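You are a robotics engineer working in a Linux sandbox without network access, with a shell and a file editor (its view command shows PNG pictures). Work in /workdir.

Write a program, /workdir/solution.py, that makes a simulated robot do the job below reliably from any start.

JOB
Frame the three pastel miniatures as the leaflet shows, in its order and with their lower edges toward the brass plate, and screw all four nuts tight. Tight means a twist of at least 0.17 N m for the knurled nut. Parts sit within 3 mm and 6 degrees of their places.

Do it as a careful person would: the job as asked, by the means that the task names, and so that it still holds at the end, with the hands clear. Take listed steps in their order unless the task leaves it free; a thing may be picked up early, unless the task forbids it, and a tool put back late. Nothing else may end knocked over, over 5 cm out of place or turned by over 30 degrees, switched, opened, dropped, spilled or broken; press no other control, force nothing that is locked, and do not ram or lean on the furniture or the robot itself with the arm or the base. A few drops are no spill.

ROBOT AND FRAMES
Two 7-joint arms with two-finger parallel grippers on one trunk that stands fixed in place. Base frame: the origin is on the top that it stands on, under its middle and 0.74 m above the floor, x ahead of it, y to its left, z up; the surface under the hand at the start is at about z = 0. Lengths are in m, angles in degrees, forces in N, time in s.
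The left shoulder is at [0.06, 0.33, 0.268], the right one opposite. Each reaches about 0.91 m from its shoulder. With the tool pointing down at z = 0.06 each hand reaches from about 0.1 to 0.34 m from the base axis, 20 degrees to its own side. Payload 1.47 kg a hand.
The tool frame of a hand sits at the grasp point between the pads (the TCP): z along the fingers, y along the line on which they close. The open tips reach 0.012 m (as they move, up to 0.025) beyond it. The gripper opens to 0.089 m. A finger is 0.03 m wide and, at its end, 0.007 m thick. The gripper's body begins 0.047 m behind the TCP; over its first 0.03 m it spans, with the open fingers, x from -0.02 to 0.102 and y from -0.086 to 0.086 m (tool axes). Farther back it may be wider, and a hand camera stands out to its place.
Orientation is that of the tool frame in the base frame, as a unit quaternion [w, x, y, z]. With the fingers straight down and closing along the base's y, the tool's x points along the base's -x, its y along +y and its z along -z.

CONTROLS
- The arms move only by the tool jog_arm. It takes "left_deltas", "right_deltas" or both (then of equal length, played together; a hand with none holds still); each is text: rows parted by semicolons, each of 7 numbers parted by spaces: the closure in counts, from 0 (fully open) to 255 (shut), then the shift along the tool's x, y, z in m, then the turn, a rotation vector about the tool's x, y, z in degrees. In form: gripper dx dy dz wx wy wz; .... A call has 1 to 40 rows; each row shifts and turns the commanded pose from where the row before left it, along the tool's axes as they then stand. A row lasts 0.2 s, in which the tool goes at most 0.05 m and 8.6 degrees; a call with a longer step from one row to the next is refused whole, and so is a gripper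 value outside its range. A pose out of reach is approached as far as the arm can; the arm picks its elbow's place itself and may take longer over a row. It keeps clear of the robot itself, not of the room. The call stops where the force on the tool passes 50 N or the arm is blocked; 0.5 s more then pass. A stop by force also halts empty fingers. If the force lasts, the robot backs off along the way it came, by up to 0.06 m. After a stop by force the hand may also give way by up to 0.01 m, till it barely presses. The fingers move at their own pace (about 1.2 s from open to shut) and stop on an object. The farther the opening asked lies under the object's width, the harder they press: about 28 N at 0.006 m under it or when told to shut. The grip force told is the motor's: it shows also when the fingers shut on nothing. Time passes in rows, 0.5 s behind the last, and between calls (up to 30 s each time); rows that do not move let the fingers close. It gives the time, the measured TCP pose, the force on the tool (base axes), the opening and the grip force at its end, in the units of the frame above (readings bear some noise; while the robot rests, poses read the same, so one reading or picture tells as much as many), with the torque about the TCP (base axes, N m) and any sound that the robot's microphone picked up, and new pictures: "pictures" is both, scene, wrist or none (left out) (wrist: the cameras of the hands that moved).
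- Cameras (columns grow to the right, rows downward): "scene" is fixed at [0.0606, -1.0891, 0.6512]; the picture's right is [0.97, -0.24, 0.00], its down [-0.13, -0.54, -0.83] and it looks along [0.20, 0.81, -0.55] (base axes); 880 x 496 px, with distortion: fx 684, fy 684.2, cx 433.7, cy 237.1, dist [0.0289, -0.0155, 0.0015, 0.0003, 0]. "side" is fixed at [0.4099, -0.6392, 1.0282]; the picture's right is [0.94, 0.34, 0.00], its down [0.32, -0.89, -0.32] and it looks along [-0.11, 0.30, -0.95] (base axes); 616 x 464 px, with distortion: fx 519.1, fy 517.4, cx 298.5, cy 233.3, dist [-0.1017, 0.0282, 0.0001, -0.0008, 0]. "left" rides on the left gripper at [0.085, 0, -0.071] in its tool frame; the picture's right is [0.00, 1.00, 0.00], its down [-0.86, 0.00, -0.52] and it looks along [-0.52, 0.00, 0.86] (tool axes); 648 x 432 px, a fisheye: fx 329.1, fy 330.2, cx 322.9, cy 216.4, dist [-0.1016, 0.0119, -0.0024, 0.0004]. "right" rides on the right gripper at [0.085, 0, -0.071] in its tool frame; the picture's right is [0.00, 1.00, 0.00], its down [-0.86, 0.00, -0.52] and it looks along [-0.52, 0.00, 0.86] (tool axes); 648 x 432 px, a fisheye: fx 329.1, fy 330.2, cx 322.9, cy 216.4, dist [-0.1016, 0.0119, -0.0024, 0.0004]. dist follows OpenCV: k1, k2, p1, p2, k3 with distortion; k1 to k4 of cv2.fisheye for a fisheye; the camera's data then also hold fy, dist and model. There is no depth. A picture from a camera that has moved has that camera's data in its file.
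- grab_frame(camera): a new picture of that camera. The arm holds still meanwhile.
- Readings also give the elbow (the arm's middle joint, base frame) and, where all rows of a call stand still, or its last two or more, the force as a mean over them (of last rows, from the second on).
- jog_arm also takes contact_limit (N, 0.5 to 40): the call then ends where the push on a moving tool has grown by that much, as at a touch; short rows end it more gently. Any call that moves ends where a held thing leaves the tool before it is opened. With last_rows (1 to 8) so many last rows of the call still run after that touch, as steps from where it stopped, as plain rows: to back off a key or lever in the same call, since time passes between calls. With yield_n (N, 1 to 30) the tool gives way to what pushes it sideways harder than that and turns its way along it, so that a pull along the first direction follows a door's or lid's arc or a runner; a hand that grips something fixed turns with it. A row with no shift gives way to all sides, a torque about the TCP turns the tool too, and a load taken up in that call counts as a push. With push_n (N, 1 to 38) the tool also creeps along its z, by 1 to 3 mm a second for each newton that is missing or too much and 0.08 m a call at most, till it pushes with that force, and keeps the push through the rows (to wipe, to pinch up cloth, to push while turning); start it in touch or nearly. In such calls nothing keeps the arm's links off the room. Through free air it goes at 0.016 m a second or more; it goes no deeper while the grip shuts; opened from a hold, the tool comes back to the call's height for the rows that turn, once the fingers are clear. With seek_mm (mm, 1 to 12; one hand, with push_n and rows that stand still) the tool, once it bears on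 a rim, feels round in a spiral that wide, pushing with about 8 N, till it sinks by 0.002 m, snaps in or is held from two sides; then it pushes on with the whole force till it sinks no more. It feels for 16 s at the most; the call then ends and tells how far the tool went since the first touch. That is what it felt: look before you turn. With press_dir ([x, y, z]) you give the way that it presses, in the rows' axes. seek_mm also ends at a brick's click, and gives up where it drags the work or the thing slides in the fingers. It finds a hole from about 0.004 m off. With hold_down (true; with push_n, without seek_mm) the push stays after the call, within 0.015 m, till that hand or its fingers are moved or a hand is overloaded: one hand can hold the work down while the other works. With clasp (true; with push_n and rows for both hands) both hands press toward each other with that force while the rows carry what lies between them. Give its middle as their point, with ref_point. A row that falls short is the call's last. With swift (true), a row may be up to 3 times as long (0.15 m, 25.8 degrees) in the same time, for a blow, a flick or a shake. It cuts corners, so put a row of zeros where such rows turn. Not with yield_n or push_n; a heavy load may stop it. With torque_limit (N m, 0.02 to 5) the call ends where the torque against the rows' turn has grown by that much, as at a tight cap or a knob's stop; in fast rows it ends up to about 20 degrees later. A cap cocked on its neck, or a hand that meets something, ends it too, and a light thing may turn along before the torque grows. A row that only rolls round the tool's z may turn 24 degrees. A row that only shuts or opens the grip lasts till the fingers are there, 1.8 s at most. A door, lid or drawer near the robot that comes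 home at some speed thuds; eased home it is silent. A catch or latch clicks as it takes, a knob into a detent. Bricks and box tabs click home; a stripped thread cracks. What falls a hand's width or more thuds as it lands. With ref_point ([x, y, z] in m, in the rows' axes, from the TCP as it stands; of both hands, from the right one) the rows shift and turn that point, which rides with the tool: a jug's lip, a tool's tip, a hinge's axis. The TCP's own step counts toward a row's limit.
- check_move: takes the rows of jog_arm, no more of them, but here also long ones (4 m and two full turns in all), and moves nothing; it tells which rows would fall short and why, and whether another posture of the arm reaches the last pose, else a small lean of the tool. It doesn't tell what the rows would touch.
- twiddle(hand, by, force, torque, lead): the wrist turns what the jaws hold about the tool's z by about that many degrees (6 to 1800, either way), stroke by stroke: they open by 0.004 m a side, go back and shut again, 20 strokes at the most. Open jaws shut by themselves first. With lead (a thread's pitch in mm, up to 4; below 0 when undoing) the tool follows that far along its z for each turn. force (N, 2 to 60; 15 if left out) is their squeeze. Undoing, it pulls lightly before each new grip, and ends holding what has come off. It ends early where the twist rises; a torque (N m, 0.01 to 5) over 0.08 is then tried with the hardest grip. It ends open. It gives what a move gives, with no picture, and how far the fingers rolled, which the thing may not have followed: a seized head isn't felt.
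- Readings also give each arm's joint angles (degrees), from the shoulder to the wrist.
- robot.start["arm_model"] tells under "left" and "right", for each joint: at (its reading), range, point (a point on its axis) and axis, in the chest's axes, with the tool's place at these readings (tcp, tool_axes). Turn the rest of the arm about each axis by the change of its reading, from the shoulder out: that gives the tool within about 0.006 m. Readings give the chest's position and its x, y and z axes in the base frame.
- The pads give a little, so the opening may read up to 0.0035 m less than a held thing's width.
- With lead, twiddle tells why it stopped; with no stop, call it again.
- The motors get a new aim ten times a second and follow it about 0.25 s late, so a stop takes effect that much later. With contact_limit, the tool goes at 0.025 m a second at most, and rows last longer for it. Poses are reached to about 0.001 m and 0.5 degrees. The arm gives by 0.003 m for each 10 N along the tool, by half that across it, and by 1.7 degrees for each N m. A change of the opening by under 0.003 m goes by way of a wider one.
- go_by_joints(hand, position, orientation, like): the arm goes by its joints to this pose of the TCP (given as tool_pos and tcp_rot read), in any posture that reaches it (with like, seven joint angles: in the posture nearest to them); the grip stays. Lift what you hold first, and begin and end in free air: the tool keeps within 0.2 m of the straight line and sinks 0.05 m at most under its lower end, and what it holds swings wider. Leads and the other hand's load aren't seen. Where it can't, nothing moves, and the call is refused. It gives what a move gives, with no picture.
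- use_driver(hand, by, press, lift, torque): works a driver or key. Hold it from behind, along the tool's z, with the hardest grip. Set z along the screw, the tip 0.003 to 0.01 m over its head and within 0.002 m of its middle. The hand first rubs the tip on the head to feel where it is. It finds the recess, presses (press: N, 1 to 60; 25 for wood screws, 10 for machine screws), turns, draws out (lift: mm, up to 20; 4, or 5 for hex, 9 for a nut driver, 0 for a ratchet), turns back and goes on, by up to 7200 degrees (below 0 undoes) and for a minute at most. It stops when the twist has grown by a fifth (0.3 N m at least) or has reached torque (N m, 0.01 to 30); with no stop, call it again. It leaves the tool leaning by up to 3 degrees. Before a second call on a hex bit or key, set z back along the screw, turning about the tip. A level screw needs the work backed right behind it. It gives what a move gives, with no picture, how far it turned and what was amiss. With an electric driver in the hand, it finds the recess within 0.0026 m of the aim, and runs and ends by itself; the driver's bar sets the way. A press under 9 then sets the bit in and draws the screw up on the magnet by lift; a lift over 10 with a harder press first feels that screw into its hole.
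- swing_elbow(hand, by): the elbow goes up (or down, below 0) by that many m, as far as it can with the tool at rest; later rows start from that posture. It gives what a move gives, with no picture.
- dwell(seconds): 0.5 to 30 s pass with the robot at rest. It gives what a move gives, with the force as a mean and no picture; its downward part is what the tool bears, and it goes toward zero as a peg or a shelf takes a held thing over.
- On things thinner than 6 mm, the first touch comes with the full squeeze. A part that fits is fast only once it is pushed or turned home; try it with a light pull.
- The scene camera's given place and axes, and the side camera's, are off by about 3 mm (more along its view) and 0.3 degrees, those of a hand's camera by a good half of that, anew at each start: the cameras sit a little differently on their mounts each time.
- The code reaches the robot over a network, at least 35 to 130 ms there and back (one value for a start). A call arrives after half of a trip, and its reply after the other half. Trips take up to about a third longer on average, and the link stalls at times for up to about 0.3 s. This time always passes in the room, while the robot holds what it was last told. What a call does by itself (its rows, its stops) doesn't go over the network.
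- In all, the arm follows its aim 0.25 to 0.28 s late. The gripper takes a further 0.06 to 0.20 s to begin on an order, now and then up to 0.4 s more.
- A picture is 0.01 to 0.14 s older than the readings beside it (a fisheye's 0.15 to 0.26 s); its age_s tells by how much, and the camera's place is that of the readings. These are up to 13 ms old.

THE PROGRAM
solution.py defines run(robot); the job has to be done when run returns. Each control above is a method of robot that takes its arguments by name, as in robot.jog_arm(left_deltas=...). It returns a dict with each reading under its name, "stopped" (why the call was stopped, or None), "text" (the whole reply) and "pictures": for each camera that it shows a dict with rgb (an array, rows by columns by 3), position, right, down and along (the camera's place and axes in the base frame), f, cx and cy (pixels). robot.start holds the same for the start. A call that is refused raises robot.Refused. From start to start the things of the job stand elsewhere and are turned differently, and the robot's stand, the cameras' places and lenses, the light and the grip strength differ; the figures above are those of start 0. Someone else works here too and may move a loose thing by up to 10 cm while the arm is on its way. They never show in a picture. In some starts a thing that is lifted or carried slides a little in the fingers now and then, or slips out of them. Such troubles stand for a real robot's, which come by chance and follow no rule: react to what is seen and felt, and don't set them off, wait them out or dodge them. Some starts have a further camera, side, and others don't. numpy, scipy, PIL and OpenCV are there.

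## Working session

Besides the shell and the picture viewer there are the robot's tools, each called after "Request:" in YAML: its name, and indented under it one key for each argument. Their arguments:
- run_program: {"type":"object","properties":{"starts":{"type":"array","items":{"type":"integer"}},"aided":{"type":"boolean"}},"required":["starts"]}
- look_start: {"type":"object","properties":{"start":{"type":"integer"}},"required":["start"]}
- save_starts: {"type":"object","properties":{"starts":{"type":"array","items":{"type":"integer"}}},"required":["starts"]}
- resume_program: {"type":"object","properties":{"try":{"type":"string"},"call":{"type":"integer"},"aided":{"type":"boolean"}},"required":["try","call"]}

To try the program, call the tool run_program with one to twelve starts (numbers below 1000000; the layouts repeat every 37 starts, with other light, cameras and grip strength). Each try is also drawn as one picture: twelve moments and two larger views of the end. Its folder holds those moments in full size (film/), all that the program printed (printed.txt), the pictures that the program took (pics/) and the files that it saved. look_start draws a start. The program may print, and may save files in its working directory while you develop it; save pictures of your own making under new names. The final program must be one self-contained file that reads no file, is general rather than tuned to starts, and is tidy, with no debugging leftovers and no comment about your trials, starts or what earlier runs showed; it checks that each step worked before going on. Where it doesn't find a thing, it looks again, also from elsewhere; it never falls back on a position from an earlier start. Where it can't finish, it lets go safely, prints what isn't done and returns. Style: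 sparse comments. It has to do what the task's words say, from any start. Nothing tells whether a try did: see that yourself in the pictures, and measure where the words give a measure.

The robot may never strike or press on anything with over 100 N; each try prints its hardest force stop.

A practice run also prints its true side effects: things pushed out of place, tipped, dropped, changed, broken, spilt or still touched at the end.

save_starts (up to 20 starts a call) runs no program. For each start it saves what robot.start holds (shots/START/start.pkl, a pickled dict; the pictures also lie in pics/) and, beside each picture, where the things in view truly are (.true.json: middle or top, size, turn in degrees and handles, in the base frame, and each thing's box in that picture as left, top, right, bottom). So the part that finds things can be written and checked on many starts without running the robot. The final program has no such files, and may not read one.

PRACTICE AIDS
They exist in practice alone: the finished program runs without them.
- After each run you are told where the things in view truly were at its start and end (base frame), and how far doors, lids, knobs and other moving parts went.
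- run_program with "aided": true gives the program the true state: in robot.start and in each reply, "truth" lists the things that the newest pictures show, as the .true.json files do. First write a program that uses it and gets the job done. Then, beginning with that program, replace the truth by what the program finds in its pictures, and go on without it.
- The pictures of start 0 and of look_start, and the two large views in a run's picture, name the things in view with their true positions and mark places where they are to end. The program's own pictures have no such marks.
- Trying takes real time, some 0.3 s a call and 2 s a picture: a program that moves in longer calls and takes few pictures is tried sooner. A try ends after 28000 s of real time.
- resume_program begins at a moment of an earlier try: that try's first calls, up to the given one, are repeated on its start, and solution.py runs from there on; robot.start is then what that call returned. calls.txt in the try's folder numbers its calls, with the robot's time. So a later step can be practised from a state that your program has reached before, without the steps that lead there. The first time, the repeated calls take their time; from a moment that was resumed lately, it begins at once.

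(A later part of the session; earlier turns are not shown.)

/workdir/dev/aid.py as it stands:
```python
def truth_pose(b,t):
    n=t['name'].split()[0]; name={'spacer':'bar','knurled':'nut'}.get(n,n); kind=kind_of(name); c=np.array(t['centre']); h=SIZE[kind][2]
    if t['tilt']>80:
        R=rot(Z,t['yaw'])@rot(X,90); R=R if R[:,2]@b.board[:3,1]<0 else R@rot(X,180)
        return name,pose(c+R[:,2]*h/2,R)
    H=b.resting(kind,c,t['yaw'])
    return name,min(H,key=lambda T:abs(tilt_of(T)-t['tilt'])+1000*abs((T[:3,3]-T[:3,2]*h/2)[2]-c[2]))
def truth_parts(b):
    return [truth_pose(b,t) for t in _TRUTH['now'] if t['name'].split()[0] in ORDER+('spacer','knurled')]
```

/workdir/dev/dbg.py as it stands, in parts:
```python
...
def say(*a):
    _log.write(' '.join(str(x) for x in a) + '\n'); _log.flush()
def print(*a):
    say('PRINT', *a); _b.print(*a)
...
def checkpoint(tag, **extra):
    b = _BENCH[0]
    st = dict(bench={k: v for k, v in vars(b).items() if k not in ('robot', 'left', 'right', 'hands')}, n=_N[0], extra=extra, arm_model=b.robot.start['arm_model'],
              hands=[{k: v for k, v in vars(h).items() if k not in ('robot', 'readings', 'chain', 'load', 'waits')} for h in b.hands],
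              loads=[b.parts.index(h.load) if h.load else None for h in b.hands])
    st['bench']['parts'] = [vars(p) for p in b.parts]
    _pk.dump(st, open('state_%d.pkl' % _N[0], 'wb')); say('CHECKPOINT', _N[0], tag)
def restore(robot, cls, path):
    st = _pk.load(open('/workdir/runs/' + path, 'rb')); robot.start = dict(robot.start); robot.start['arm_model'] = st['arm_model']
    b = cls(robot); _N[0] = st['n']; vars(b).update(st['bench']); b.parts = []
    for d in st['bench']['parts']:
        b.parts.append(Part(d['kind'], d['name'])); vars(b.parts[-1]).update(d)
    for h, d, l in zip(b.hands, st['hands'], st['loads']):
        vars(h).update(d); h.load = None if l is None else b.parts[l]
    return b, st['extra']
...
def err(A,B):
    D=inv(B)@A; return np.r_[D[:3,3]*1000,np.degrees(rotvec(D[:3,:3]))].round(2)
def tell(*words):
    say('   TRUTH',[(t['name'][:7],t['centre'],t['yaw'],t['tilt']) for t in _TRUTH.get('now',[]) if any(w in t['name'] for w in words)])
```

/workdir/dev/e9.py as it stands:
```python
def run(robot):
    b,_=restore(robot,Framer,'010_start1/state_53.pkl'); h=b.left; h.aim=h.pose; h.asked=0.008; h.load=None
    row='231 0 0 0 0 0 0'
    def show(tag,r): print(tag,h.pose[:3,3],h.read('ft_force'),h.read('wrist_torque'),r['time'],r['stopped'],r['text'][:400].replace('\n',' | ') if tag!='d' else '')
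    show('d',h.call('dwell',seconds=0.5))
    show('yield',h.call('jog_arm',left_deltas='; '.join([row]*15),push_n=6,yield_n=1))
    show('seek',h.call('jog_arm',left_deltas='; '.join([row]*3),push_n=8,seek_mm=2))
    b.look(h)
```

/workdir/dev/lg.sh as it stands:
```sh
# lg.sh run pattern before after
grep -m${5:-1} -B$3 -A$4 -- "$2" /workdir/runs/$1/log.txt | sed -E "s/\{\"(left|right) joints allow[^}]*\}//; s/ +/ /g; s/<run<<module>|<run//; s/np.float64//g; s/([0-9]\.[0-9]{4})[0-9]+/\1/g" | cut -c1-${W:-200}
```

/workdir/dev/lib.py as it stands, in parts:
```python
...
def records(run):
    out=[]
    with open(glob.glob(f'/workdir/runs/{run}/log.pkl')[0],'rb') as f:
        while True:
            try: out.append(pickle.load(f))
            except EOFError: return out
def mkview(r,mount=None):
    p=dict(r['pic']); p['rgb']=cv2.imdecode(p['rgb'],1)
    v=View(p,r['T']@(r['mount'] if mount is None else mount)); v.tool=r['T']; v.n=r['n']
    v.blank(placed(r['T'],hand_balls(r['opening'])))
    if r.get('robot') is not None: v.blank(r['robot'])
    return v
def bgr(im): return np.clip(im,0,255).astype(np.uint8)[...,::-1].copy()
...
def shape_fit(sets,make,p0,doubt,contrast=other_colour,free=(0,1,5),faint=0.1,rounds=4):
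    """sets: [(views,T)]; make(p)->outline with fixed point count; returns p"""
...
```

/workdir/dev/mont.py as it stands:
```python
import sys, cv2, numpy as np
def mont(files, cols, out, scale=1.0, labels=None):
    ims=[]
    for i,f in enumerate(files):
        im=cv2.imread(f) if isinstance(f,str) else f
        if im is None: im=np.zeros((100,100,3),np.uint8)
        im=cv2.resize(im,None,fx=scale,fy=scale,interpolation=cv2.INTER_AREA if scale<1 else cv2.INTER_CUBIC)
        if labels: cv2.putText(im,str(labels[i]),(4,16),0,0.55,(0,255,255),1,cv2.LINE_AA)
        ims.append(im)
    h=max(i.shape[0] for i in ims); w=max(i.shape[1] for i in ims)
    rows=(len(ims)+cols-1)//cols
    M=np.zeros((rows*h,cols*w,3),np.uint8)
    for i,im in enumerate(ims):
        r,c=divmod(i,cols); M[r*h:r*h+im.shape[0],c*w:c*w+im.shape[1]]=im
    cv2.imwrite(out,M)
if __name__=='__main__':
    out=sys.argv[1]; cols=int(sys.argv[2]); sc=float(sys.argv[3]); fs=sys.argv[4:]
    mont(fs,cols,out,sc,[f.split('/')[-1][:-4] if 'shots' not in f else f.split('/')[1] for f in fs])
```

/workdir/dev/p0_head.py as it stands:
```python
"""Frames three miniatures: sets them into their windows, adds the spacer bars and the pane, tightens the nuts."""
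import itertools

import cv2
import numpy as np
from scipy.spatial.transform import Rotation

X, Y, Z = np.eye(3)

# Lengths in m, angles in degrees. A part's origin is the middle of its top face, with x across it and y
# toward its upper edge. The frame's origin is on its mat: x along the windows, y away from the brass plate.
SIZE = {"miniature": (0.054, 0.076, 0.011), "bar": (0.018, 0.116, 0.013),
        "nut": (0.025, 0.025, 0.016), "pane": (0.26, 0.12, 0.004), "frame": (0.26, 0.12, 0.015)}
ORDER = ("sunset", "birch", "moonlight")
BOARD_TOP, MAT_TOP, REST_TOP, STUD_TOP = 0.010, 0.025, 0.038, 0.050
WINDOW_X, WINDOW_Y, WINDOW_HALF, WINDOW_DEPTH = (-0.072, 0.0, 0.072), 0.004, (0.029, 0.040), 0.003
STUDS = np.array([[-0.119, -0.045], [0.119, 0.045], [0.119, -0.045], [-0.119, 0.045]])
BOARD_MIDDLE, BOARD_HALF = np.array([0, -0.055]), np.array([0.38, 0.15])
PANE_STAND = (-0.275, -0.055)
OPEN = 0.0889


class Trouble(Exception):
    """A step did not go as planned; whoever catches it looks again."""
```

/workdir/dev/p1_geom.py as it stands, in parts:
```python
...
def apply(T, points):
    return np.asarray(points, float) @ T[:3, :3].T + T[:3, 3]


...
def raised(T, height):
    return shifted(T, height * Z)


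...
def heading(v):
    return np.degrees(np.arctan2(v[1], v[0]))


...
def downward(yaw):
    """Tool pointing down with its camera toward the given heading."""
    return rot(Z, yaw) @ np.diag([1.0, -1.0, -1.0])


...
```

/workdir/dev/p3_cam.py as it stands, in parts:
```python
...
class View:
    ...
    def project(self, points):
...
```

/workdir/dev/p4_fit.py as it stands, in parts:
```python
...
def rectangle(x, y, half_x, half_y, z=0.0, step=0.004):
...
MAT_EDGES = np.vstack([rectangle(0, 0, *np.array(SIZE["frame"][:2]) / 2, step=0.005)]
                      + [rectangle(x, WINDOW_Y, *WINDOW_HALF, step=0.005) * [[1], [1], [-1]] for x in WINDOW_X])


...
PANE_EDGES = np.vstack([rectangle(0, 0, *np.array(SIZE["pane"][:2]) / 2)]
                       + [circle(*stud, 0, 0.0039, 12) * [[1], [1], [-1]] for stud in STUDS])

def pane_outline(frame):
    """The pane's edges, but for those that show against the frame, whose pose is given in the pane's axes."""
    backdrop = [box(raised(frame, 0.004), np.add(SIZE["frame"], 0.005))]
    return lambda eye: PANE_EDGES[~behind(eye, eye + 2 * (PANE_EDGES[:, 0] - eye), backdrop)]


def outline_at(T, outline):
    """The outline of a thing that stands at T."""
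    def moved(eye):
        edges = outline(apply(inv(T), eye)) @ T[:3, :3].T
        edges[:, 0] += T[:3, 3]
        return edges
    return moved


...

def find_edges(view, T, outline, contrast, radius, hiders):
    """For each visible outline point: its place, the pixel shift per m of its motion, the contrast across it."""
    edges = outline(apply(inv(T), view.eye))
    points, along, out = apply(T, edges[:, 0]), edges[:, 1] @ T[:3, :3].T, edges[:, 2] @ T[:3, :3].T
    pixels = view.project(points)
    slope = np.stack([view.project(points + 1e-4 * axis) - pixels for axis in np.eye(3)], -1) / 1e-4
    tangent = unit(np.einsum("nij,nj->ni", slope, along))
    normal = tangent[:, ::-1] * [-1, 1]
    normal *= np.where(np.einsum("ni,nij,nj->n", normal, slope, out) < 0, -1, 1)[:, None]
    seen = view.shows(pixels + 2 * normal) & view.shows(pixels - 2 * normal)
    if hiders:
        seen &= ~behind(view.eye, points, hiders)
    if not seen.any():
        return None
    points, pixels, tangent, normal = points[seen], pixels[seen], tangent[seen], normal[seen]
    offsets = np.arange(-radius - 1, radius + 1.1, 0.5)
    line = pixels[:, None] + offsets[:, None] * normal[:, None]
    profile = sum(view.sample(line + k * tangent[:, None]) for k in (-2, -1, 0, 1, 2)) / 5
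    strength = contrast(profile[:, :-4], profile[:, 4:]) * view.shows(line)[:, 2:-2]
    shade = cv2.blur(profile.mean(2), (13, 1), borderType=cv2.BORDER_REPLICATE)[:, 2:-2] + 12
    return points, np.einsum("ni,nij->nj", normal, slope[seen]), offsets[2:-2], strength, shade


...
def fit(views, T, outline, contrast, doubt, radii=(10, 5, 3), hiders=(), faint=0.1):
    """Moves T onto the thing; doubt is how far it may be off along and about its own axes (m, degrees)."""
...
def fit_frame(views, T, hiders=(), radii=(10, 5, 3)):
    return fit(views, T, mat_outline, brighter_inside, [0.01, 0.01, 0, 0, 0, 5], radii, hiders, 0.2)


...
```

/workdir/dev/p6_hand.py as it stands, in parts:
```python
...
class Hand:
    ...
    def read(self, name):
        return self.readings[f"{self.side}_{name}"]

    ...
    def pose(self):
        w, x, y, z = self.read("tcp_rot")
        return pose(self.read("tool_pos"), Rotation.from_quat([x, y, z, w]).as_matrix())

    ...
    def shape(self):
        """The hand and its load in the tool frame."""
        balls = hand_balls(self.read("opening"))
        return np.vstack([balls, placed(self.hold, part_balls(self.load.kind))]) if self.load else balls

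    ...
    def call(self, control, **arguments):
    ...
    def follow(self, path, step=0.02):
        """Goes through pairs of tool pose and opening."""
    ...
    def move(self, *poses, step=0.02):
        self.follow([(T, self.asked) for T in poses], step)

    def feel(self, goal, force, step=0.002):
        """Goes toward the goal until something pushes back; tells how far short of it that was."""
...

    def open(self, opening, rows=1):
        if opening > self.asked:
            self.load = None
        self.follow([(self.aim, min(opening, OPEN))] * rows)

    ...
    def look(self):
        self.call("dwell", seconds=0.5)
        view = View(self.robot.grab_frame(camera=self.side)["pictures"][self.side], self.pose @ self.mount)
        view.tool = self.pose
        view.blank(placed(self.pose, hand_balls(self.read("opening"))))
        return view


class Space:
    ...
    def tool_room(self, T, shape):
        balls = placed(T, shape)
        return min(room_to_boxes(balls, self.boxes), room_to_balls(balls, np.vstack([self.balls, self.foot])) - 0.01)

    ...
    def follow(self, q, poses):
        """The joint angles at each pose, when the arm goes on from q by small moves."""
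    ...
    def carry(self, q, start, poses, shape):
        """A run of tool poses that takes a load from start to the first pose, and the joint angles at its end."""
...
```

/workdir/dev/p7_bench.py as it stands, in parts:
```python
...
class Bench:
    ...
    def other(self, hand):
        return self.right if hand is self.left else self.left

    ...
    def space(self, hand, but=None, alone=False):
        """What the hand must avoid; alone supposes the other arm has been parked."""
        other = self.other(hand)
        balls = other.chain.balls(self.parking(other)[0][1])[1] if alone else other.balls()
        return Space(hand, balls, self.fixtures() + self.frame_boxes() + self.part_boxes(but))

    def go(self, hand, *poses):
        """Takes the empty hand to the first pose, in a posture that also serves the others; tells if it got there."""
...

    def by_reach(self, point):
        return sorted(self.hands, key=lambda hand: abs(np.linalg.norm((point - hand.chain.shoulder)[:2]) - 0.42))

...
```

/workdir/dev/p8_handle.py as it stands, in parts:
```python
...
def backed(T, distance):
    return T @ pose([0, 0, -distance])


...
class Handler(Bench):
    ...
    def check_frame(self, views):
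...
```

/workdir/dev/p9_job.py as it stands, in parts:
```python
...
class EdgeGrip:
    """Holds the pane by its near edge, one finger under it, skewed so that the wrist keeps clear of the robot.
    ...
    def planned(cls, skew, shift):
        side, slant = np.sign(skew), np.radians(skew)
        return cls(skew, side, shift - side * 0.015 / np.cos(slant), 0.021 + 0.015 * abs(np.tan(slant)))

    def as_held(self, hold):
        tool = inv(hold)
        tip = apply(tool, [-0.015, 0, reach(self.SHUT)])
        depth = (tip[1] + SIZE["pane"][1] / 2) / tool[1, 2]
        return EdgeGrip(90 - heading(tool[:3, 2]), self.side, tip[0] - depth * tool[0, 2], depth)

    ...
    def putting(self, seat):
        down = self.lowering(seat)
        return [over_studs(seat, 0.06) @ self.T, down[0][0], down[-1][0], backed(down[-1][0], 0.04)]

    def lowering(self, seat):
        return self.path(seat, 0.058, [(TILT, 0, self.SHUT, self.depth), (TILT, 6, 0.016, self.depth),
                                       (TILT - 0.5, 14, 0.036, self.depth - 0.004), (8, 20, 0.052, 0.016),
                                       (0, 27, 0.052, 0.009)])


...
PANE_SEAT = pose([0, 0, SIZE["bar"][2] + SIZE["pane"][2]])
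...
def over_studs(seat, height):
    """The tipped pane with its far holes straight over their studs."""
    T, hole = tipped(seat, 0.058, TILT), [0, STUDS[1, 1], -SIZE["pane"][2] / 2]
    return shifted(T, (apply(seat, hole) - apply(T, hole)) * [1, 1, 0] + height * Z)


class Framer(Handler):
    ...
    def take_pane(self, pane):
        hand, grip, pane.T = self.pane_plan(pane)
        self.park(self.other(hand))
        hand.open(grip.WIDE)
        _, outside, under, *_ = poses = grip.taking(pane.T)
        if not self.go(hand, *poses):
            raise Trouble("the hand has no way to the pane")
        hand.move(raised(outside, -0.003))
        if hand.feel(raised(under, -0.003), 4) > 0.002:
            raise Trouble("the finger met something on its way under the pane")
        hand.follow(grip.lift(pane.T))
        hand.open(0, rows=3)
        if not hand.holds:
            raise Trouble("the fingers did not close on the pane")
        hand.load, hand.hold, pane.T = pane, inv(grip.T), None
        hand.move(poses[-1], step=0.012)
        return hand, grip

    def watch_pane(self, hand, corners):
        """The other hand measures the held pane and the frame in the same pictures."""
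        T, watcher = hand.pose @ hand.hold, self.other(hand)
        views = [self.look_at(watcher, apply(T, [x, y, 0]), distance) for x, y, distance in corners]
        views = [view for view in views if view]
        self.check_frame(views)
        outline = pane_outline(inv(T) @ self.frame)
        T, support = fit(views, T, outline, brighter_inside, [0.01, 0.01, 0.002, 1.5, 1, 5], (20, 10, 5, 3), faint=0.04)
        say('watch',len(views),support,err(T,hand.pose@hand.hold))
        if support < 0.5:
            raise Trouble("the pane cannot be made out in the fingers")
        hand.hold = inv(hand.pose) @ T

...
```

Request:
run_program:
  starts: [0,1,4]
  aided: true

```text
start 0: the program ran to its end; ended at 322 s after 235 calls; force stops 0; side effects: none; picture: runs/014_start0/film.png
truly, at the start (base frame, m): sunset miniature middle [0.184, -0.234, 0.011], turned -121.0 degrees; birch miniature middle [0.252, -0.145, 0.016], turned -100.0 degrees; moonlight miniature middle [0.288, -0.25, 0.016], turned -90.0 degrees; spacer bar middle [0.444, -0.559, 0.017], turned -103.0 degrees; spacer bar middle [0.265, -0.446, 0.017], turned 31.0 degrees; acrylic pane middle [0.373, 0.025, 0.04], turned 0.0 degrees; knurled nut middle [0.441, -0.408, 0.018], turned -7.0 degrees; knurled nut middle [0.208, -0.348, 0.008], turned 40.0 degrees; knurled nut middle [0.192, -0.539, 0.008], turned -121.0 degrees; knurled nut middle [0.296, -0.593, 0.018], turned -168.0 degrees; frame back middle [0.428, -0.25, 0.03], turned -90.0 degrees; leaflet middle [0.643, -0.252, 0.133], turned -92.0 degrees; framing work board middle [0.373, -0.25, 0.019], turned -90.0 degrees
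truly, at the end (base frame, m): sunset miniature middle [0.432, -0.179, 0.028], turned -90.0 degrees; birch miniature middle [0.433, -0.251, 0.028], turned -90.0 degrees; moonlight miniature middle [0.433, -0.322, 0.028], turned -90.0 degrees; spacer bar middle [0.428, -0.132, 0.032], turned -90.0 degrees; spacer bar middle [0.427, -0.369, 0.032], turned -90.0 degrees; acrylic pane middle [0.427, -0.25, 0.04], turned -90.0 degrees; knurled nut middle [0.441, -0.408, 0.018], turned -7.0 degrees; knurled nut middle [0.208, -0.348, 0.008], turned 40.0 degrees; knurled nut middle [0.192, -0.539, 0.008], turned -121.0 degrees; knurled nut middle [0.296, -0.593, 0.018], turned -168.0 degrees; framing work board middle [0.373, -0.25, 0.019], turned -90.0 degrees; frame back middle [0.428, -0.25, 0.03], turned -90.0 degrees; leaflet middle [0.643, -0.252, 0.133], turned -92.0 degrees

start 1: the program ran to its end; ended at 361 s after 256 calls; force stops 0; side effects: none; picture: runs/014_start1/film.png
truly, at the start (base frame, m): sunset miniature middle [0.173, -0.099, 0.006], turned -179.0 degrees; birch miniature middle [0.315, 0.2, 0.016], turned 178.0 degrees; moonlight miniature middle [0.187, 0.13, 0.011], turned -76.0 degrees; spacer bar middle [0.397, -0.07, 0.017], turned -39.0 degrees; spacer bar middle [0.524, -0.149, 0.016], turned -103.0 degrees; acrylic pane middle [0.373, 0.425, 0.04], turned 0.0 degrees; knurled nut middle [0.189, 0.001, 0.008], turned -73.0 degrees; knurled nut middle [0.408, -0.196, 0.018], turned -78.0 degrees; knurled nut middle [0.355, -0.211, 0.018], turned -29.0 degrees; knurled nut middle [0.297, -0.071, 0.018], turned 36.0 degrees; frame back middle [0.428, 0.15, 0.03], turned -90.0 degrees; framing work board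 middle [0.373, 0.15, 0.019], turned -90.0 degrees; leaflet middle [0.652, 0.167, 0.133], turned -90.0 degrees
truly, at the end (base frame, m): sunset miniature middle [0.432, 0.222, 0.028], turned -90.0 degrees; birch miniature middle [0.433, 0.15, 0.028], turned -90.0 degrees; moonlight miniature middle [0.433, 0.078, 0.028], turned -90.0 degrees; spacer bar middle [0.428, 0.268, 0.032], turned -90.0 degrees; spacer bar middle [0.429, 0.031, 0.032], turned -90.0 degrees; acrylic pane middle [0.434, 0.15, 0.052], turned 88.0 degrees; knurled nut middle [0.189, 0.001, 0.008], turned -73.0 degrees; knurled nut middle [0.408, -0.196, 0.018], turned -78.0 degrees; knurled nut middle [0.355, -0.211, 0.018], turned -29.0 degrees; knurled nut middle [0.297, -0.071, 0.018], turned 36.0 degrees; framing work board middle [0.373, 0.15, 0.019], turned -90.0 degrees; frame back middle [0.428, 0.15, 0.03], turned -90.0 degrees; leaflet middle [0.652, 0.167, 0.133], turned -90.0 degrees

start 4: the program crashed; ended at 379 s after 251 calls; force stops 0; side effects: frame pane is still touched; picture: runs/014_start4/film.png
truly, at the start (base frame, m): sunset miniature middle [0.209, -0.291, 0.016], turned -43.0 degrees; birch miniature middle [0.047, -0.488, 0.006], turned 29.0 degrees; moonlight miniature middle [0.201, -0.195, 0.016], turned 108.0 degrees; spacer bar middle [0.067, -0.177, 0.007], turned 155.0 degrees; spacer bar middle [0.242, -0.625, 0.017], turned 53.0 degrees; acrylic pane middle [0.273, 0.025, 0.04], turned 0.0 degrees; knurled nut middle [0.434, -0.515, 0.012], turned -68.0 degrees; knurled nut middle [0.345, -0.454, 0.018], turned 7.0 degrees; knurled nut middle [0.278, -0.536, 0.018], turned 2.0 degrees; knurled nut middle [0.391,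 -0.572, 0.018], turned -1.0 degrees; leaflet middle [0.551, -0.27, 0.133], turned -89.0 degrees; frame back middle [0.328, -0.25, 0.03], turned -90.0 degrees; framing work board middle [0.273, -0.25, 0.019], turned -90.0 degrees
truly, at the end (base frame, m): sunset miniature middle [0.333, -0.178, 0.028], turned -90.0 degrees; birch miniature middle [0.333, -0.25, 0.028], turned -90.0 degrees; moonlight miniature middle [0.334, -0.322, 0.028], turned -90.0 degrees; spacer bar middle [0.328, -0.131, 0.032], turned -90.0 degrees; spacer bar middle [0.329, -0.369, 0.032], turned -90.0 degrees; acrylic pane middle [0.337, -0.248, 0.109], turned -93.0 degrees; knurled nut middle [0.434, -0.515, 0.012], turned -67.0 degrees; knurled nut middle [0.345, -0.454, 0.018], turned 7.0 degrees; knurled nut middle [0.278, -0.536, 0.018], turned 2.0 degrees; knurled nut middle [0.391, -0.572, 0.018], turned -1.0 degrees; framing work board middle [0.273, -0.25, 0.019], turned -90.0 degrees; frame back middle [0.329, -0.25, 0.03], turned -90.0 degrees; leaflet middle [0.551, -0.27, 0.133], turned -89.0 degrees
Traceback (most recent call last):
  File "solution.py", line 1587, in run
    b.lay_pane(hand,grip); b.look(b.other(hand)); tell('pane','back'); checkpoint('pane laid')
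    ~~~~~~~~~~^^^^^^^^^^^
  File "solution.py", line 1442, in lay_pane
    self.watch_pane(hand, [(0.1, 0.03, 0.19), (-0.1, 0.03, 0.19)])
    ~~~~~~~~~~~~~~~^^^^^^^^^^^^^^^^^^^^^^^^^^^^^^^^^^^^^^^^^^^^^^^
  File "solution.py", line 1436, in watch_pane
    raise Trouble("the pane cannot be made out in the fingers")
<run_path>.Trouble: the pane cannot be made out in the fingers
```

```bash
cd /workdir && for s in 0 1 4; do echo == $s; grep -E "TROUBLE|!!|watch |^watch|^short|CHECK|^pane|TRUTH|press" runs/014_start$s/log.txt | cut -c1-170; done; cat > /tmp/d.py <<'E'
exec(open('/workdir/dev/lib.py').read())
ims=[]
for run in ('014_start1','014_start4','014_start0'):
    R=[r for r in records(run) if 'watch' in r['tag']]
    for r in R[:4 if run!='014_start0' else 2]: ims.append(bgr(255*(mkview(r).rgb/255)**.8)[:,60:-60])
mont(ims,4,'/workdir/v/a.png',0.75,list(range(len(ims))))
E
python3 /tmp/d.py
```

```text
== 0
CHECKPOINT 52 surveyed
    r jog #165 211s [ 0.4269 -0.1315  0.0537] o0.0180 F [0.9, 1.2, 4.6]    press<insert<run<<module>
    r jog #193 251s [ 0.428  -0.369   0.0539] o0.0179 F [-0.3, -0.2, 5.5]    press<insert<run<<module>
CHECKPOINT 198 bars done
pane left 20
CHECKPOINT 210 pane held
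watch 2 0.6175639 [-0.15  9.23 -2.26 -0.2  -0.26 -0.54]
watch 2 0.6419764 [-0.35  0.19  0.65  0.1  -0.22  0.15]
CHECKPOINT 226 pane lined up
short 0.0
CHECKPOINT 229 pane on far studs
   TRUTH [('acrylic', [0.427, -0.25, 0.04], -90.0, 0), ('frame b', [0.428, -0.25, 0.03], -90.0, 0)]
CHECKPOINT 235 pane laid
== 1
CHECKPOINT 53 surveyed
TROUBLE the fingers did not close on the sunset
    l jog #188 254s [0.4284 0.2684 0.0534] o0.0182 F [-0.9, 0.6, 6.6]    press<insert<run<<module>
CHECKPOINT 223 bars done
pane left -10
CHECKPOINT 231 pane held
watch 2 0.6746855 [ 1.45  7.36 -2.05 -1.66 -0.06  1.88]
watch 2 0.7134545 [-0.11 -0.81 -0.66  1.01  0.02  0.56]
CHECKPOINT 247 pane lined up
short 0.0
CHECKPOINT 250 pane on far studs
   TRUTH [('acrylic', [0.434, 0.15, 0.052], 88.0, 7), ('frame b', [0.428, 0.15, 0.03], -90.0, 0)]
CHECKPOINT 256 pane laid
== 4
CHECKPOINT 56 surveyed
TROUBLE the fingers met something on their way to the sunset
    r jog #182 253s [ 0.3281 -0.1307  0.0563] o0.0180 F [-0.3, -3.2, 7.8]    press<insert<run<<module>
    r jog #211 296s [ 0.3295 -0.3689  0.0548] o0.0178 F [-1.4, 2.3, 7.9]    press<insert<run<<module>
CHECKPOINT 216 bars done
pane left 10
CHECKPOINT 228 pane held
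   !! r go_by_joints go_by_joints was refused: it found no way there; nothing moved swing<go<look_at<watch_pane o 0.023 [-0.1632 -0.7194  0.3396]
   !! r go_by_joints go_by_joints was refused: it found no way there; nothing moved swing<go<look_at<watch_pane o 0.023 [ 0.1321 -0.7618  0.3053]
   !! r go_by_joints go_by_joints was refused: it found no way there; nothing moved swing<go<look_at<watch_pane o 0.023 [ 0.1333 -0.762   0.3652]
   !! r go_by_joints go_by_joints was refused: it found no way there; nothing moved swing<go<look_at<watch_pane o 0.023 [ 0.4821 -0.0984  0.1522]
   !! r go_by_joints go_by_joints was refused: it found no way there; nothing moved swing<go<look_at<watch_pane o 0.023 [ 0.4821 -0.0984  0.1522]
   !! r go_by_joints go_by_joints was refused: it found no way there; nothing moved swing<go<look_at<watch_pane o 0.023 [ 0.4821 -0.0984  0.1522]
watch 2 0.17318057 [ 2.66 -1.12 -1.22 -0.68  0.3   1.44]
```

View /workdir/v/a.png

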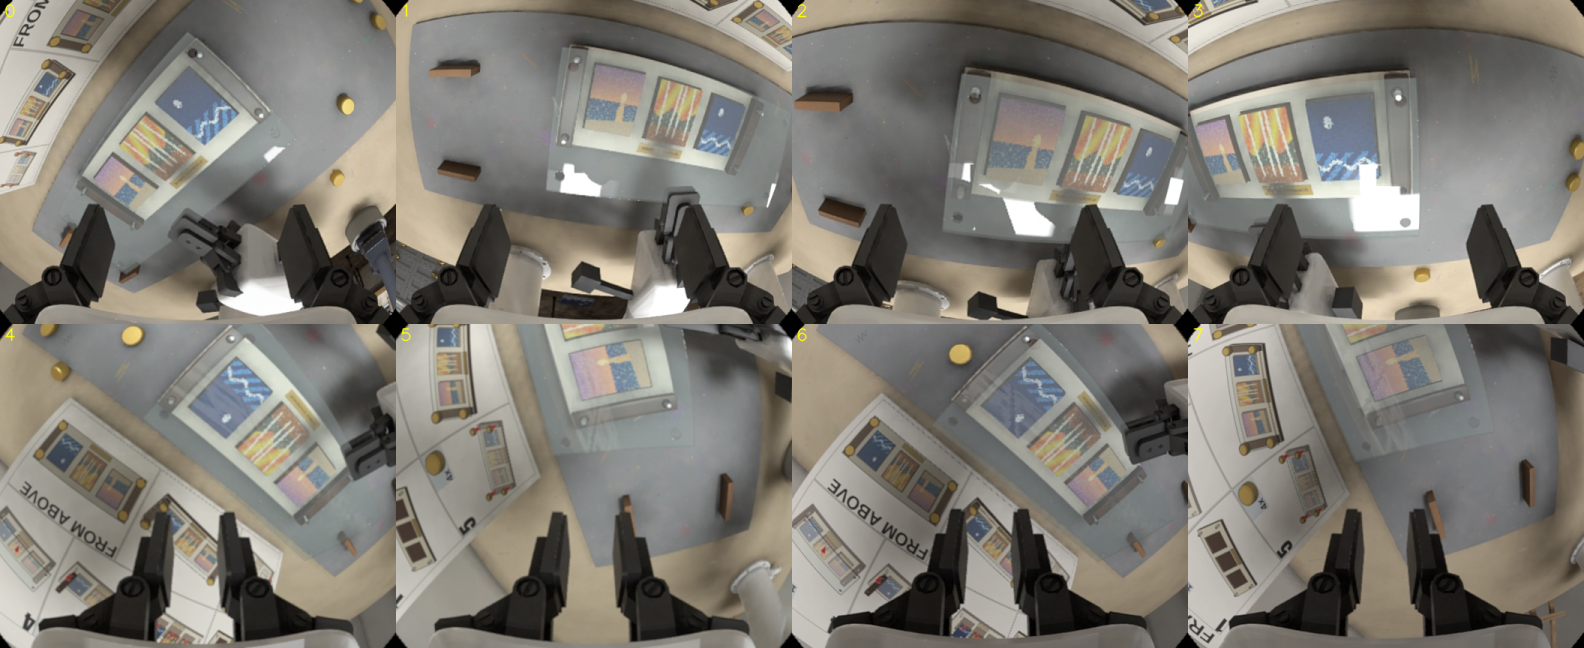

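```bash
cd /workdir && sh dev/lg.sh 014_start1 "pane lined up" 2 16;sh dev/lg.sh 014_start0 "pane lined up" 2 16; cat > /tmp/d.py <<'E'
exec(open('/workdir/dev/lib.py').read())
ims=[]
for run in ('014_start1','014_start0'):
    R=records(run)
    for r in R[-4:]:
        v=mkview(r); print([(t['centre'],t['yaw'],t['tilt'],t['foot_top_z']) for t in r['truth'] if 'pane' in t['name']])
        ims.append(bgr(255*(v.rgb/255)**.8)[:,60:-60])
mont(ims,4,'/workdir/v/a.png',0.9,list(range(len(ims))))
E
python3 /tmp/d.py
```

```text
watch 2 0.7134 [-0.11 -0.81 -0.66 1.01 0.02 0.56]
 l jog #247 348s [0.3605 0.1536 0.083 ] o0.0040 F [-0.2, -0.2, -1.3] follow<move<lay_pane
CHECKPOINT 247 pane lined up
 l jog #248 350s [0.3608 0.1538 0.0686] o0.0042 F [-1.1, -0.7, 1.9] feel<lay_pane
short 0.0
 view 57 r look<lay_pane
CHECKPOINT 250 pane on far studs
 l jog #251 356s [0.3657 0.1544 0.0672] o0.0524 F [0.5, 0.9, -0.5] follow<lay_pane
 view 58 r look<lay_pane
 l jog #254 360s [0.3225 0.1485 0.1298] o0.0524 F [-0.2, -0.1, -0.8] follow<move<lay_pane
 view 59 r look
 TRUTH [('acrylic', [0.434, 0.15, 0.052], 88.0, 7), ('frame b', [0.428, 0.15, 0.03], -90.0, 0)]
CHECKPOINT 256 pane laid
watch 2 0.6419 [-0.35 0.19 0.65 0.1 -0.22 0.15]
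 l jog #226 309s [ 0.3573 -0.2498 0.0831] o0.0038 F [0.4, 0.1, -0.8] follow<move<lay_pane
CHECKPOINT 226 pane lined up
 l jog #227 311s [ 0.3582 -0.251 0.0693] o0.0038 F [-0.3, 0.2, -1.5] feel<lay_pane
short 0.0
 view 52 r look<lay_pane
CHECKPOINT 229 pane on far studs
 l jog #230 317s [ 0.3621 -0.2542 0.068 ] o0.0520 F [-0.5, 0.5, 0.0] follow<lay_pane
 view 53 r look<lay_pane
 l jog #233 321s [ 0.3213 -0.2372 0.1296] o0.0520 F [-0.5, 0.4, 0.1] follow<move<lay_pane
 view 54 r look
 TRUTH [('acrylic', [0.427, -0.25, 0.04], -90.0, 0), ('frame b', [0.428, -0.25, 0.03], -90.0, 0)]
CHECKPOINT 235 pane laid
[([0.43, 0.149, 0.07], 90.0, 11, [0.056, 0.084])]
[([0.431, 0.151, 0.057], 89.0, 9, [0.042, 0.071])]
[([0.434, 0.15, 0.052], 88.0, 7, [0.038, 0.066])]
[([0.434, 0.15, 0.052], 88.0, 7, [0.038, 0.066])]
[([0.428, -0.25, 0.07], -90.0, 13, [0.054, 0.086])]
[([0.429, -0.251, 0.054], -90.0, 12, [0.038, 0.07])]
[([0.428, -0.25, 0.04], -90.0, 0, [0.038, 0.042])]
[([0.427, -0.25, 0.04], -90.0, 0, [0.038, 0.042])]
```

View /workdir/v/a.png

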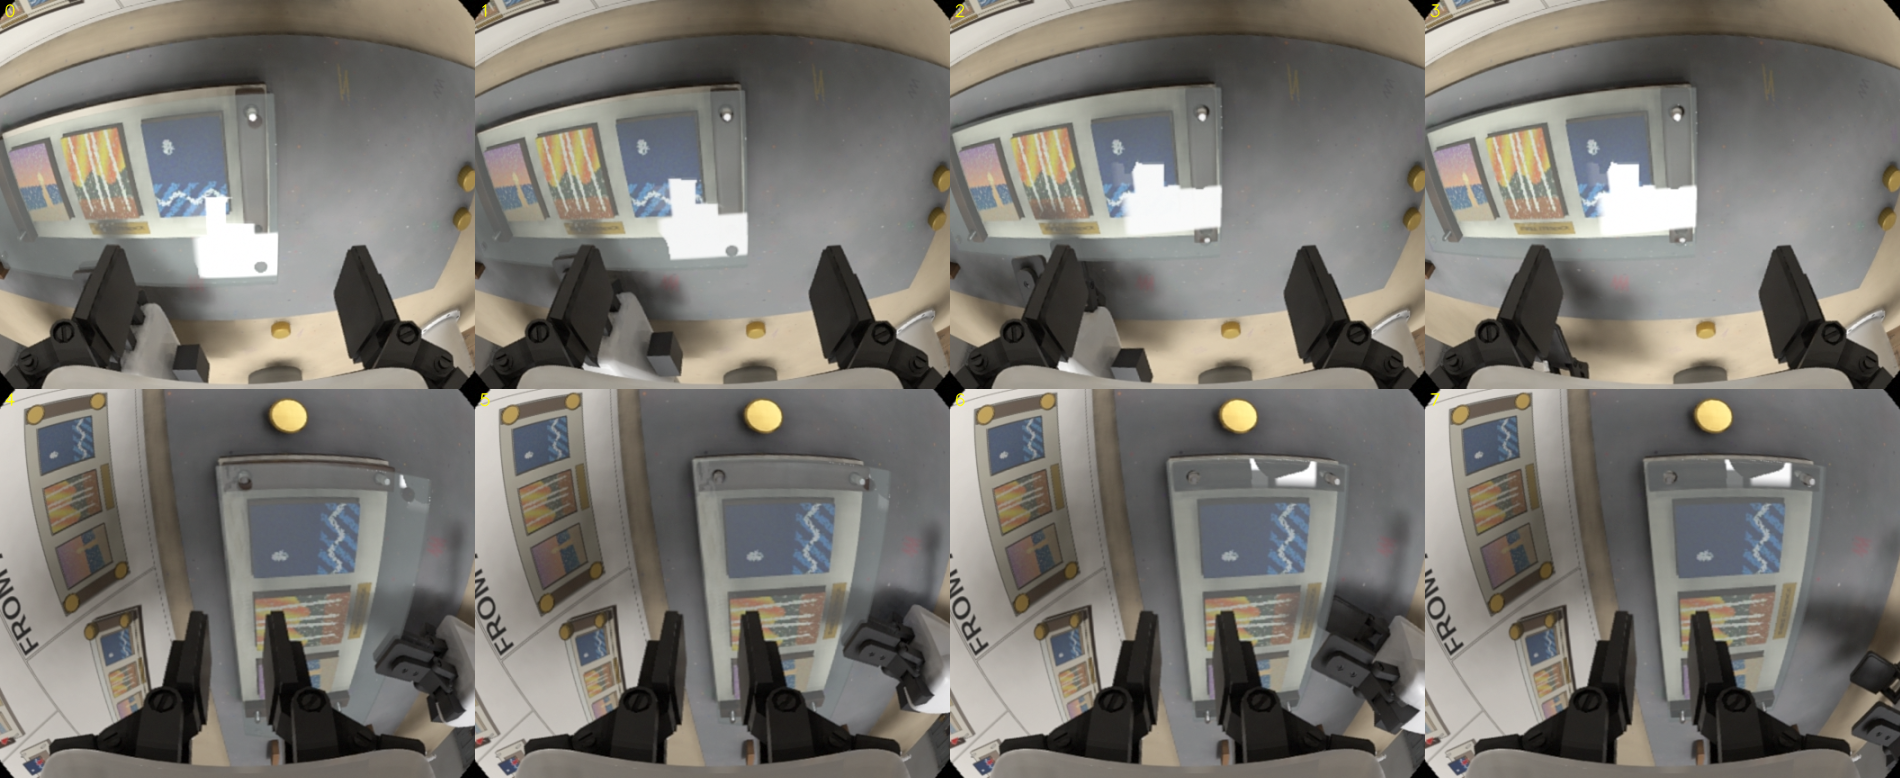

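```bash
cd /workdir && W=150 sh dev/lg.sh 014_start1 "TROUBLE" 14 12; W=150 sh dev/lg.sh 014_start4 "TROUBLE" 14 12
```

```text
CHECKPOINT 53 surveyed
PART sunset [ 0.173 -0.099 0.011] tilt 0
 l jog #54 87s [ 0.1648 -0.1102 0.2155] o0.0760 F [-0.4, 0.3, -1.0] follow<open<reach_for<take
 l go_ #55 91s [ 0.1729 -0.0994 0.1057] o0.0760 F [-0.1, -0.2, -0.1] [ 71 6 4 132 -1 42 -13] swing<go<reach_for<take
 view 16 l look<take
 l jog #58 93s [ 0.1237 -0.1011 0.1155] o0.0760 F [-0.3, -0.2, 0.6] follow<move<sidestep<take
 view 17 l look<take
 locate sunset 0.91 ((0.0004), (0.2186))
 l jog #61 96s [ 0.175 -0.099 0.0553] o0.0760 F [0.9, 0.3, 1.4] follow<move<take
 view 18 l look<take
 locate sunset 0.62 ((7.1862e-07), (0.0027))
 l jog #64 98s [ 0.1739 -0.0993 0.0524] o0.0760 F [-0.4, 0.0, -0.4] follow<take
 l jog #65 101s [ 0.1726 -0.0989 0.0262] o0.0760 F [-1.0, 0.3, 1.5] feel<take
 l jog #66 103s [ 0.1725 -0.099 0.0261] o0.0438 F [0.8, 0.7, 0.1] follow<open<take
TROUBLE the fingers did not close on the sunset
 l jog #67 104s [ 0.1725 -0.099 0.0261] o0.0541 F [0.2, 0.1, 0.4] follow<open
 l jog #68 105s [ 0.1727 -0.0993 0.0848] o0.0541 F [-0.3, 0.2, 0.6] follow<move
PART sunset [ 0.1734 -0.0991 0.011 ] tilt 0
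 l jog #69 106s [ 0.1728 -0.0995 0.0848] o0.0759 F [0.0, 0.2, -0.2] follow<open<reach_for<take
 l go_ #70 107s [ 0.173 -0.0992 0.1061] o0.0759 F [-1.3, -0.3, -0.3] [ 72 6 4 132 0 42 -13] swing<go<reach_for<take
 view 19 l look<take
 l jog #73 109s [ 0.1231 -0.099 0.1166] o0.0759 F [0.3, -1.0, -0.7] follow<move<sidestep<take
 view 20 l look<take
 locate sunset 0.00 ((3.3400e-05), (0.0053))
 l jog #76 111s [ 0.123 -0.099 0.1161] o0.0759 F [0.2, 0.9, -0.3] follow<open<reach_for<take
 l go_ #77 112s [ 0.0986 -0.1122 0.1057] o0.0759 F [0.3, -0.4, 0.4] [ 76 6 9 132 -1 42 0] swing<go<reach_for<take
 view 21 l look<take
10 parts
CHECKPOINT 56 surveyed
PART sunset [ 0.209 -0.291 0.021] tilt 0
 r jog #57 78s [ 0.0608 -0.5562 0.2182] o0.0761 F [-0.9, -1.2, -0.3] follow<open<reach_for<take
 r go_ #58 81s [ 0.2154 -0.2844 0.1157] o0.0761 F [0.3, -1.2, 1.0] [ 24 -47 0 172 -6 69 -20] swing<go<reach_for<take
 view 16 r look<take
 r jog #61 84s [ 0.2521 -0.319 0.1267] o0.0761 F [-0.6, 0.7, -0.6] follow<move<sidestep<take
 view 17 r look<take
 locate sunset 0.89 ((0.0002), (0.2818))
 r jog #64 86s [ 0.2104 -0.2883 0.0658] o0.0761 F [-0.2, 0.6, 0.5] follow<move<take
 view 18 r look<take
 locate sunset 0.62 ((9.4662e-06), (0.0036))
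 r jog #67 88s [ 0.2104 -0.2883 0.0633] o0.0761 F [-0.1, 0.2, 0.2] follow<take
 r jog #68 92s [ 0.2069 -0.2928 0.0412] o0.0761 F [-0.3, -0.3, 1.0] TOUCH feel<take
TROUBLE the fingers met something on their way to the sunset
 r jog #69 93s [ 0.207 -0.2928 0.0411] o0.0860 F [-0.6, -0.6, -0.8] follow<open
 r jog #70 94s [ 0.206 -0.2934 0.102 ] o0.0860 F [0.1, -0.9, -0.8] follow<move
PART sunset [ 0.2089 -0.2909 0.021 ] tilt 0
 r jog #71 96s [ 0.206 -0.2935 0.1019] o0.0762 F [-0.8, 0.9, -0.2] follow<open<reach_for<take
 r go_ #72 97s [ 0.215 -0.2842 0.1161] o0.0762 F [0.2, -1.1, 0.3] [ 24 -47 0 172 -6 69 -20] swing<go<reach_for<take
 view 19 r look<take
 r jog #75 100s [ 0.2517 -0.3185 0.1269] o0.0762 F [0.0, 1.0, 0.5] follow<move<sidestep<take
 view 20 r look<take
 locate sunset 0.12 ((0.0044), (0.5827))
 r jog #78 103s [ 0.2513 -0.3182 0.1267] o0.0762 F [-0.5, -0.6, 0.1] follow<open<reach_for<take
 r go_ #79 104s [ 0.2194 -0.3143 0.1163] o0.0762 F [0.0, -0.1, 0.6] [ 34 -53 -20 173 -23 73 -15] swing<go<reach_for<take
 view 21 r look<take
```

```bash
cd /workdir && cat > /tmp/d.py <<'E'
exec(open('/workdir/dev/lib.py').read())
sets=[]
for run in ('014_start1','014_start4','014_start0','010_start5'):
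    R=records(run); cal=[r for r in R if 'calib' in r['tag']]
    for side in ('left','right'):
        rs=[r for r in cal if r['side']==side]; later=[r for r in R if r['side']==side and r['n']>rs[-1]['n']][0]
        V=[mkview(r,later['mount']) for r in rs]; T,su=fit_frame(V,later['frame'],radii=(5,3)); sets.append((V,T)); print(run,side,len(V),su,T[:3,3],heading(T[:3,0]))
def make(p):
    E=rectangle(0,0,0.03,0.0065,step=0.003); E=E.copy()
    E[:,0]=E[:,0]*[p[1]/0.03,p[2]/0.0065,0]+[0,p[0],p[3]]; E=E*[[1],[1],[-1]]
    return lambda eye: np.vstack([MAT_EDGES,E])
shape_fit(sets,make,[-0.049,0.03,0.0065,0.0005],[0.002,0.002,0,0,0,1],brighter_inside,faint=0.15)
E
python3 /tmp/d.py
```

```text
014_start1 left 5 0.9478303 [0.428 0.15  0.025] -90.02664941027652
014_start1 right 5 0.9729169 [0.428 0.15  0.025] -89.9795663152409
014_start4 left 5 0.9784208 [ 0.328 -0.25   0.025] -89.90420478386902
014_start4 right 5 0.9497894 [ 0.328 -0.25   0.025] -89.96465698002315
014_start0 left 5 0.93478435 [ 0.428 -0.25   0.025] -89.94994307923308
014_start0 right 5 0.97266954 [ 0.428 -0.25   0.025] -90.1398452858008
010_start5 left 5 0.9435807 [ 0.55  -0.228  0.025] -44.90325507794886
010_start5 right 5 0.96636 [ 0.55  -0.228  0.025] -45.04638017139168
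8 rms 0.284 [-48.595  30.032   6.545   0.762]
8 rms 0.260 [-48.544  30.064   6.533   0.742]
8 rms 0.259 [-48.535  30.079   6.533   0.727]
8 rms 0.259 [-48.533  30.086   6.534   0.718]
```

```bash
cd /workdir && python3 - <<'E'
s=open('dev/p4_fit.py').read()
s=s.replace('''                      + [rectangle(x, WINDOW_Y, *WINDOW_HALF, step=0.005) * [[1], [1], [-1]] for x in WINDOW_X])''','''                      + [rectangle(x, WINDOW_Y, *WINDOW_HALF, step=0.005) * [[1], [1], [-1]] for x in WINDOW_X]
                      + [rectangle(0, -0.0485, 0.03, 0.0065, 0.0007, 0.003) * [[1], [1], [-1]]])''')
a=s.index("def pane_outline(frame)"); b=s.index("def outline_at(")
s=s[:a]+'''def pane_outline(eye):
    return PANE_EDGES


'''+s[b:]
s=s.replace('''def find_edges(''','''def veiled_inside(inside, outside):
    return np.maximum((inside - outside) @ [-1.67, 2.33, 0.33], 0)


def find_edges(''')
open('dev/p4_fit.py','w').write(s)
s=open('dev/p3_cam.py').read()
s+='''
    def without(self, points):
        """A copy in which the solid that these points span is unusable."""
        view = copy.copy(self)
        view.usable = self.usable.copy()
        cv2.fillConvexPoly(view.usable, cv2.convexHull(np.int32(np.round(self.project(points)))), 0)
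        return view
'''
open('dev/p3_cam.py','w').write(s)
s=open('dev/p0_head.py').read()
s=s.replace("import itertools","import copy\nimport itertools")
open('dev/p0_head.py','w').write(s)

s=open('dev/p7_bench.py').read()
s=s.replace('''    def by_reach(self''','''    def look_from(self, hand, eye, points):
        """A picture from this very place, with the points clear of the fingers."""
        across, now = np.cross(eye - hand.chain.shoulder, Z), heading(hand.aim[:3, 0])
        for lean, turn in itertools.product((0, 15, -15, 30), sorted(range(-180, 180, 30), key=abs)):
            R = rot(across, lean) @ downward(now + turn)
            T = pose(eye - R @ hand.mount[:3, 3], R)
            x, y, z = apply(inv(T @ hand.mount), points).T
            if ((np.abs(x) < z) & (y > -0.62 * z) & (y < 0.16 * z)).all():
                if self.space(hand).tool_room(T, hand.shape()) > 0.02 and self.go(hand, T):
                    return self.look(hand)
        return None

    def by_reach(self''')
open('dev/p7_bench.py','w').write(s)

s=open('dev/p6_hand.py').read()
s=s.replace('''    def open(self, opening, rows=1):''','''    def strain(self):
        self.call("dwell", seconds=0.6)
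        return np.r_[self.read("ft_force"), self.read("wrist_torque")]

    def open(self, opening, rows=1):''')
open('dev/p6_hand.py','w').write(s)

s=open('dev/p9_job.py').read()
a=s.index("    def watch_pane(self")
s=s[:a]+'''    def fit_pane(self, views, guess, doubt):
        """Finds the pane by those of its edges that do not show against the frame."""
        solid = np.vstack([rectangle(0, 0, 0.1312, 0.0612, z)[:, 0] for z in (-0.015, 0)]
                          + [rectangle(0, 0, 0.129, 0.059, SIZE["bar"][2])[:, 0]])
        views, best = [view.without(apply(self.frame, solid)) for view in views], (guess, 0.0)
        for off in sorted(itertools.product((0, 1, -1), (0, 1, -1, 2, -2), (0, 1, -1)), key=np.linalg.norm):
            start = guess @ pose([0.006 * off[0], 0.006 * off[1], 0], rot(Z, 3 * off[2]))
            best = max(best, fit(views, start, pane_outline, veiled_inside, doubt, (12, 6, 3), faint=0.04),
                       key=lambda found: found[1])
            if best[1] > 0.7:
                break
        return best

    def watch_pane(self, hand):
        """The other hand measures the held pane and the frame in the same pictures, from over each far corner."""
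        T, watcher, views = hand.pose @ hand.hold, self.other(hand), []
        for side in sorted((1, -1), key=lambda side: np.linalg.norm(apply(T, side * X) - watcher.aim[:3, 3])):
            corner = apply(T, [[0.13 * side, 0.06, 0], [0.13 * side, 0.02, 0], [0.09 * side, 0.06, 0]])
            views.append(self.look_from(watcher, apply(self.frame, [0.085 * side, 0.015, 0.18]), corner))
        views = [view for view in views if view]
        self.check_frame(views)
        T, support = self.fit_pane(views, T, [0.01, 0.01, 0.002, 1.5, 1, 5])
        say('watch',len(views),support,err(T,hand.pose@hand.hold),T[:3,3],heading(T[:3,0]),self.frame[:3,3],heading(self.frame[:3,0])); tell('pane','back')
        if support < 0.5:
            raise Trouble("the pane cannot be made out in the fingers")
        hand.hold = inv(hand.pose) @ T

    def lay_pane(self, hand, grip):
        pane = hand.load
        self.carry(hand, *grip.putting(self.frame @ PANE_SEAT))
        hand.move(over_studs(self.frame @ PANE_SEAT, 0.028) @ inv(hand.hold), step=0.015)
        self.watch_pane(hand)
        for aside in (0, 0, -0.001, 0.001, -0.002, 0.002):
            hand.move(over_studs(self.frame @ PANE_SEAT, 0.017) @ inv(hand.hold), step=0.015)
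            self.watch_pane(hand)
            seat = self.frame @ PANE_SEAT @ pose([0, aside, 0])
            hand.move(over_studs(seat, 0.015) @ inv(hand.hold))
            checkpoint('pane lined up',skew=grip.skew)
            free = hand.strain()
            short = hand.feel(over_studs(seat, 0.001) @ inv(hand.hold), 4)
            push = hand.strain() - free
            say('short',short,push,push[3:] @ seat[:3, 1]); self.look(self.other(hand)); tell('pane','back')
            if short < 0.003 and push[2] < 1.8 and abs(push[3:] @ seat[:3, 1]) < 0.15:
                break
        else:
            raise Trouble("the pane does not go onto the studs")
        checkpoint('pane on far studs',skew=grip.skew)
        down = grip.as_held(hand.hold).lowering(seat)
        hand.load = None
        hand.follow(down)
        hand.move(backed(hand.aim, 0.04), raised(backed(hand.aim, 0.05), 0.04), step=0.01)
        pane.T, pane.seat = seat, PANE_SEAT
'''
s=s.replace("hand.load, hand.hold, pane.T = pane, inv(grip.T), None","hand.load, hand.hold, pane.T = pane, inv(grip.T) @ pose([0, 0.008, 0]), None")
open('dev/p9_job.py','w').write(s)
open('dev/e9.py','w').write('''
def run(robot):
    import os
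    s=os.getcwd().split('start')[-1]
    b,x=restore(robot,Framer,'014_start%s/state_%d.pkl'%(s,{'0':210,'1':231,'4':228}[s]))
    hand=[h for h in b.hands if h.load][0]
    grip=EdgeGrip.planned(x['skew'],-0.025 if s=='4' else 0); say(err(inv(grip.T),hand.hold)); hand.hold=hand.hold@pose([0,0.008,0])
    b.lay_pane(hand,grip); b.look(b.other(hand)); tell('pane','back'); checkpoint('pane laid')
''')
E
sh dev/mk.sh e9.py
```

```text
(no output)
```

Request:
resume_program:
  try: "014_start1"
  call: 231
  aided: true

```text
start 1: the program ran to its end; ended at 369 s after 40 calls; force stops 0; side effects: none; picture: runs/015_start1/film.png
truly, at the start (base frame, m): sunset miniature middle [0.173, -0.099, 0.006], turned -179.0 degrees; birch miniature middle [0.315, 0.2, 0.016], turned 178.0 degrees; moonlight miniature middle [0.187, 0.13, 0.011], turned -76.0 degrees; spacer bar middle [0.397, -0.07, 0.017], turned -39.0 degrees; spacer bar middle [0.524, -0.149, 0.016], turned -103.0 degrees; acrylic pane middle [0.373, 0.425, 0.04], turned 0.0 degrees; knurled nut middle [0.189, 0.001, 0.008], turned -73.0 degrees; knurled nut middle [0.408, -0.196, 0.018], turned -78.0 degrees; knurled nut middle [0.355, -0.211, 0.018], turned -29.0 degrees; knurled nut middle [0.297, -0.071, 0.018], turned 36.0 degrees; frame back middle [0.428, 0.15, 0.03], turned -90.0 degrees; framing work board middle [0.373, 0.15, 0.019], turned -90.0 degrees; leaflet middle [0.652, 0.167, 0.133], turned -90.0 degrees
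truly, at the end (base frame, m): sunset miniature middle [0.433, 0.222, 0.028], turned -90.0 degrees; birch miniature middle [0.433, 0.15, 0.028], turned -90.0 degrees; moonlight miniature middle [0.432, 0.078, 0.028], turned -90.0 degrees; spacer bar middle [0.427, 0.269, 0.032], turned -90.0 degrees; spacer bar middle [0.429, 0.031, 0.032], turned -89.0 degrees; acrylic pane middle [0.429, 0.15, 0.04], turned 90.0 degrees; knurled nut middle [0.189, 0.001, 0.008], turned -73.0 degrees; knurled nut middle [0.408, -0.196, 0.018], turned -78.0 degrees; knurled nut middle [0.355, -0.211, 0.018], turned -29.0 degrees; knurled nut middle [0.297, -0.071, 0.018], turned 36.0 degrees; framing work board middle [0.373, 0.15, 0.019], turned -90.0 degrees; frame back middle [0.429, 0.15, 0.03], turned -90.0 degrees; leaflet middle [0.652, 0.167, 0.133], turned -90.0 degrees
```

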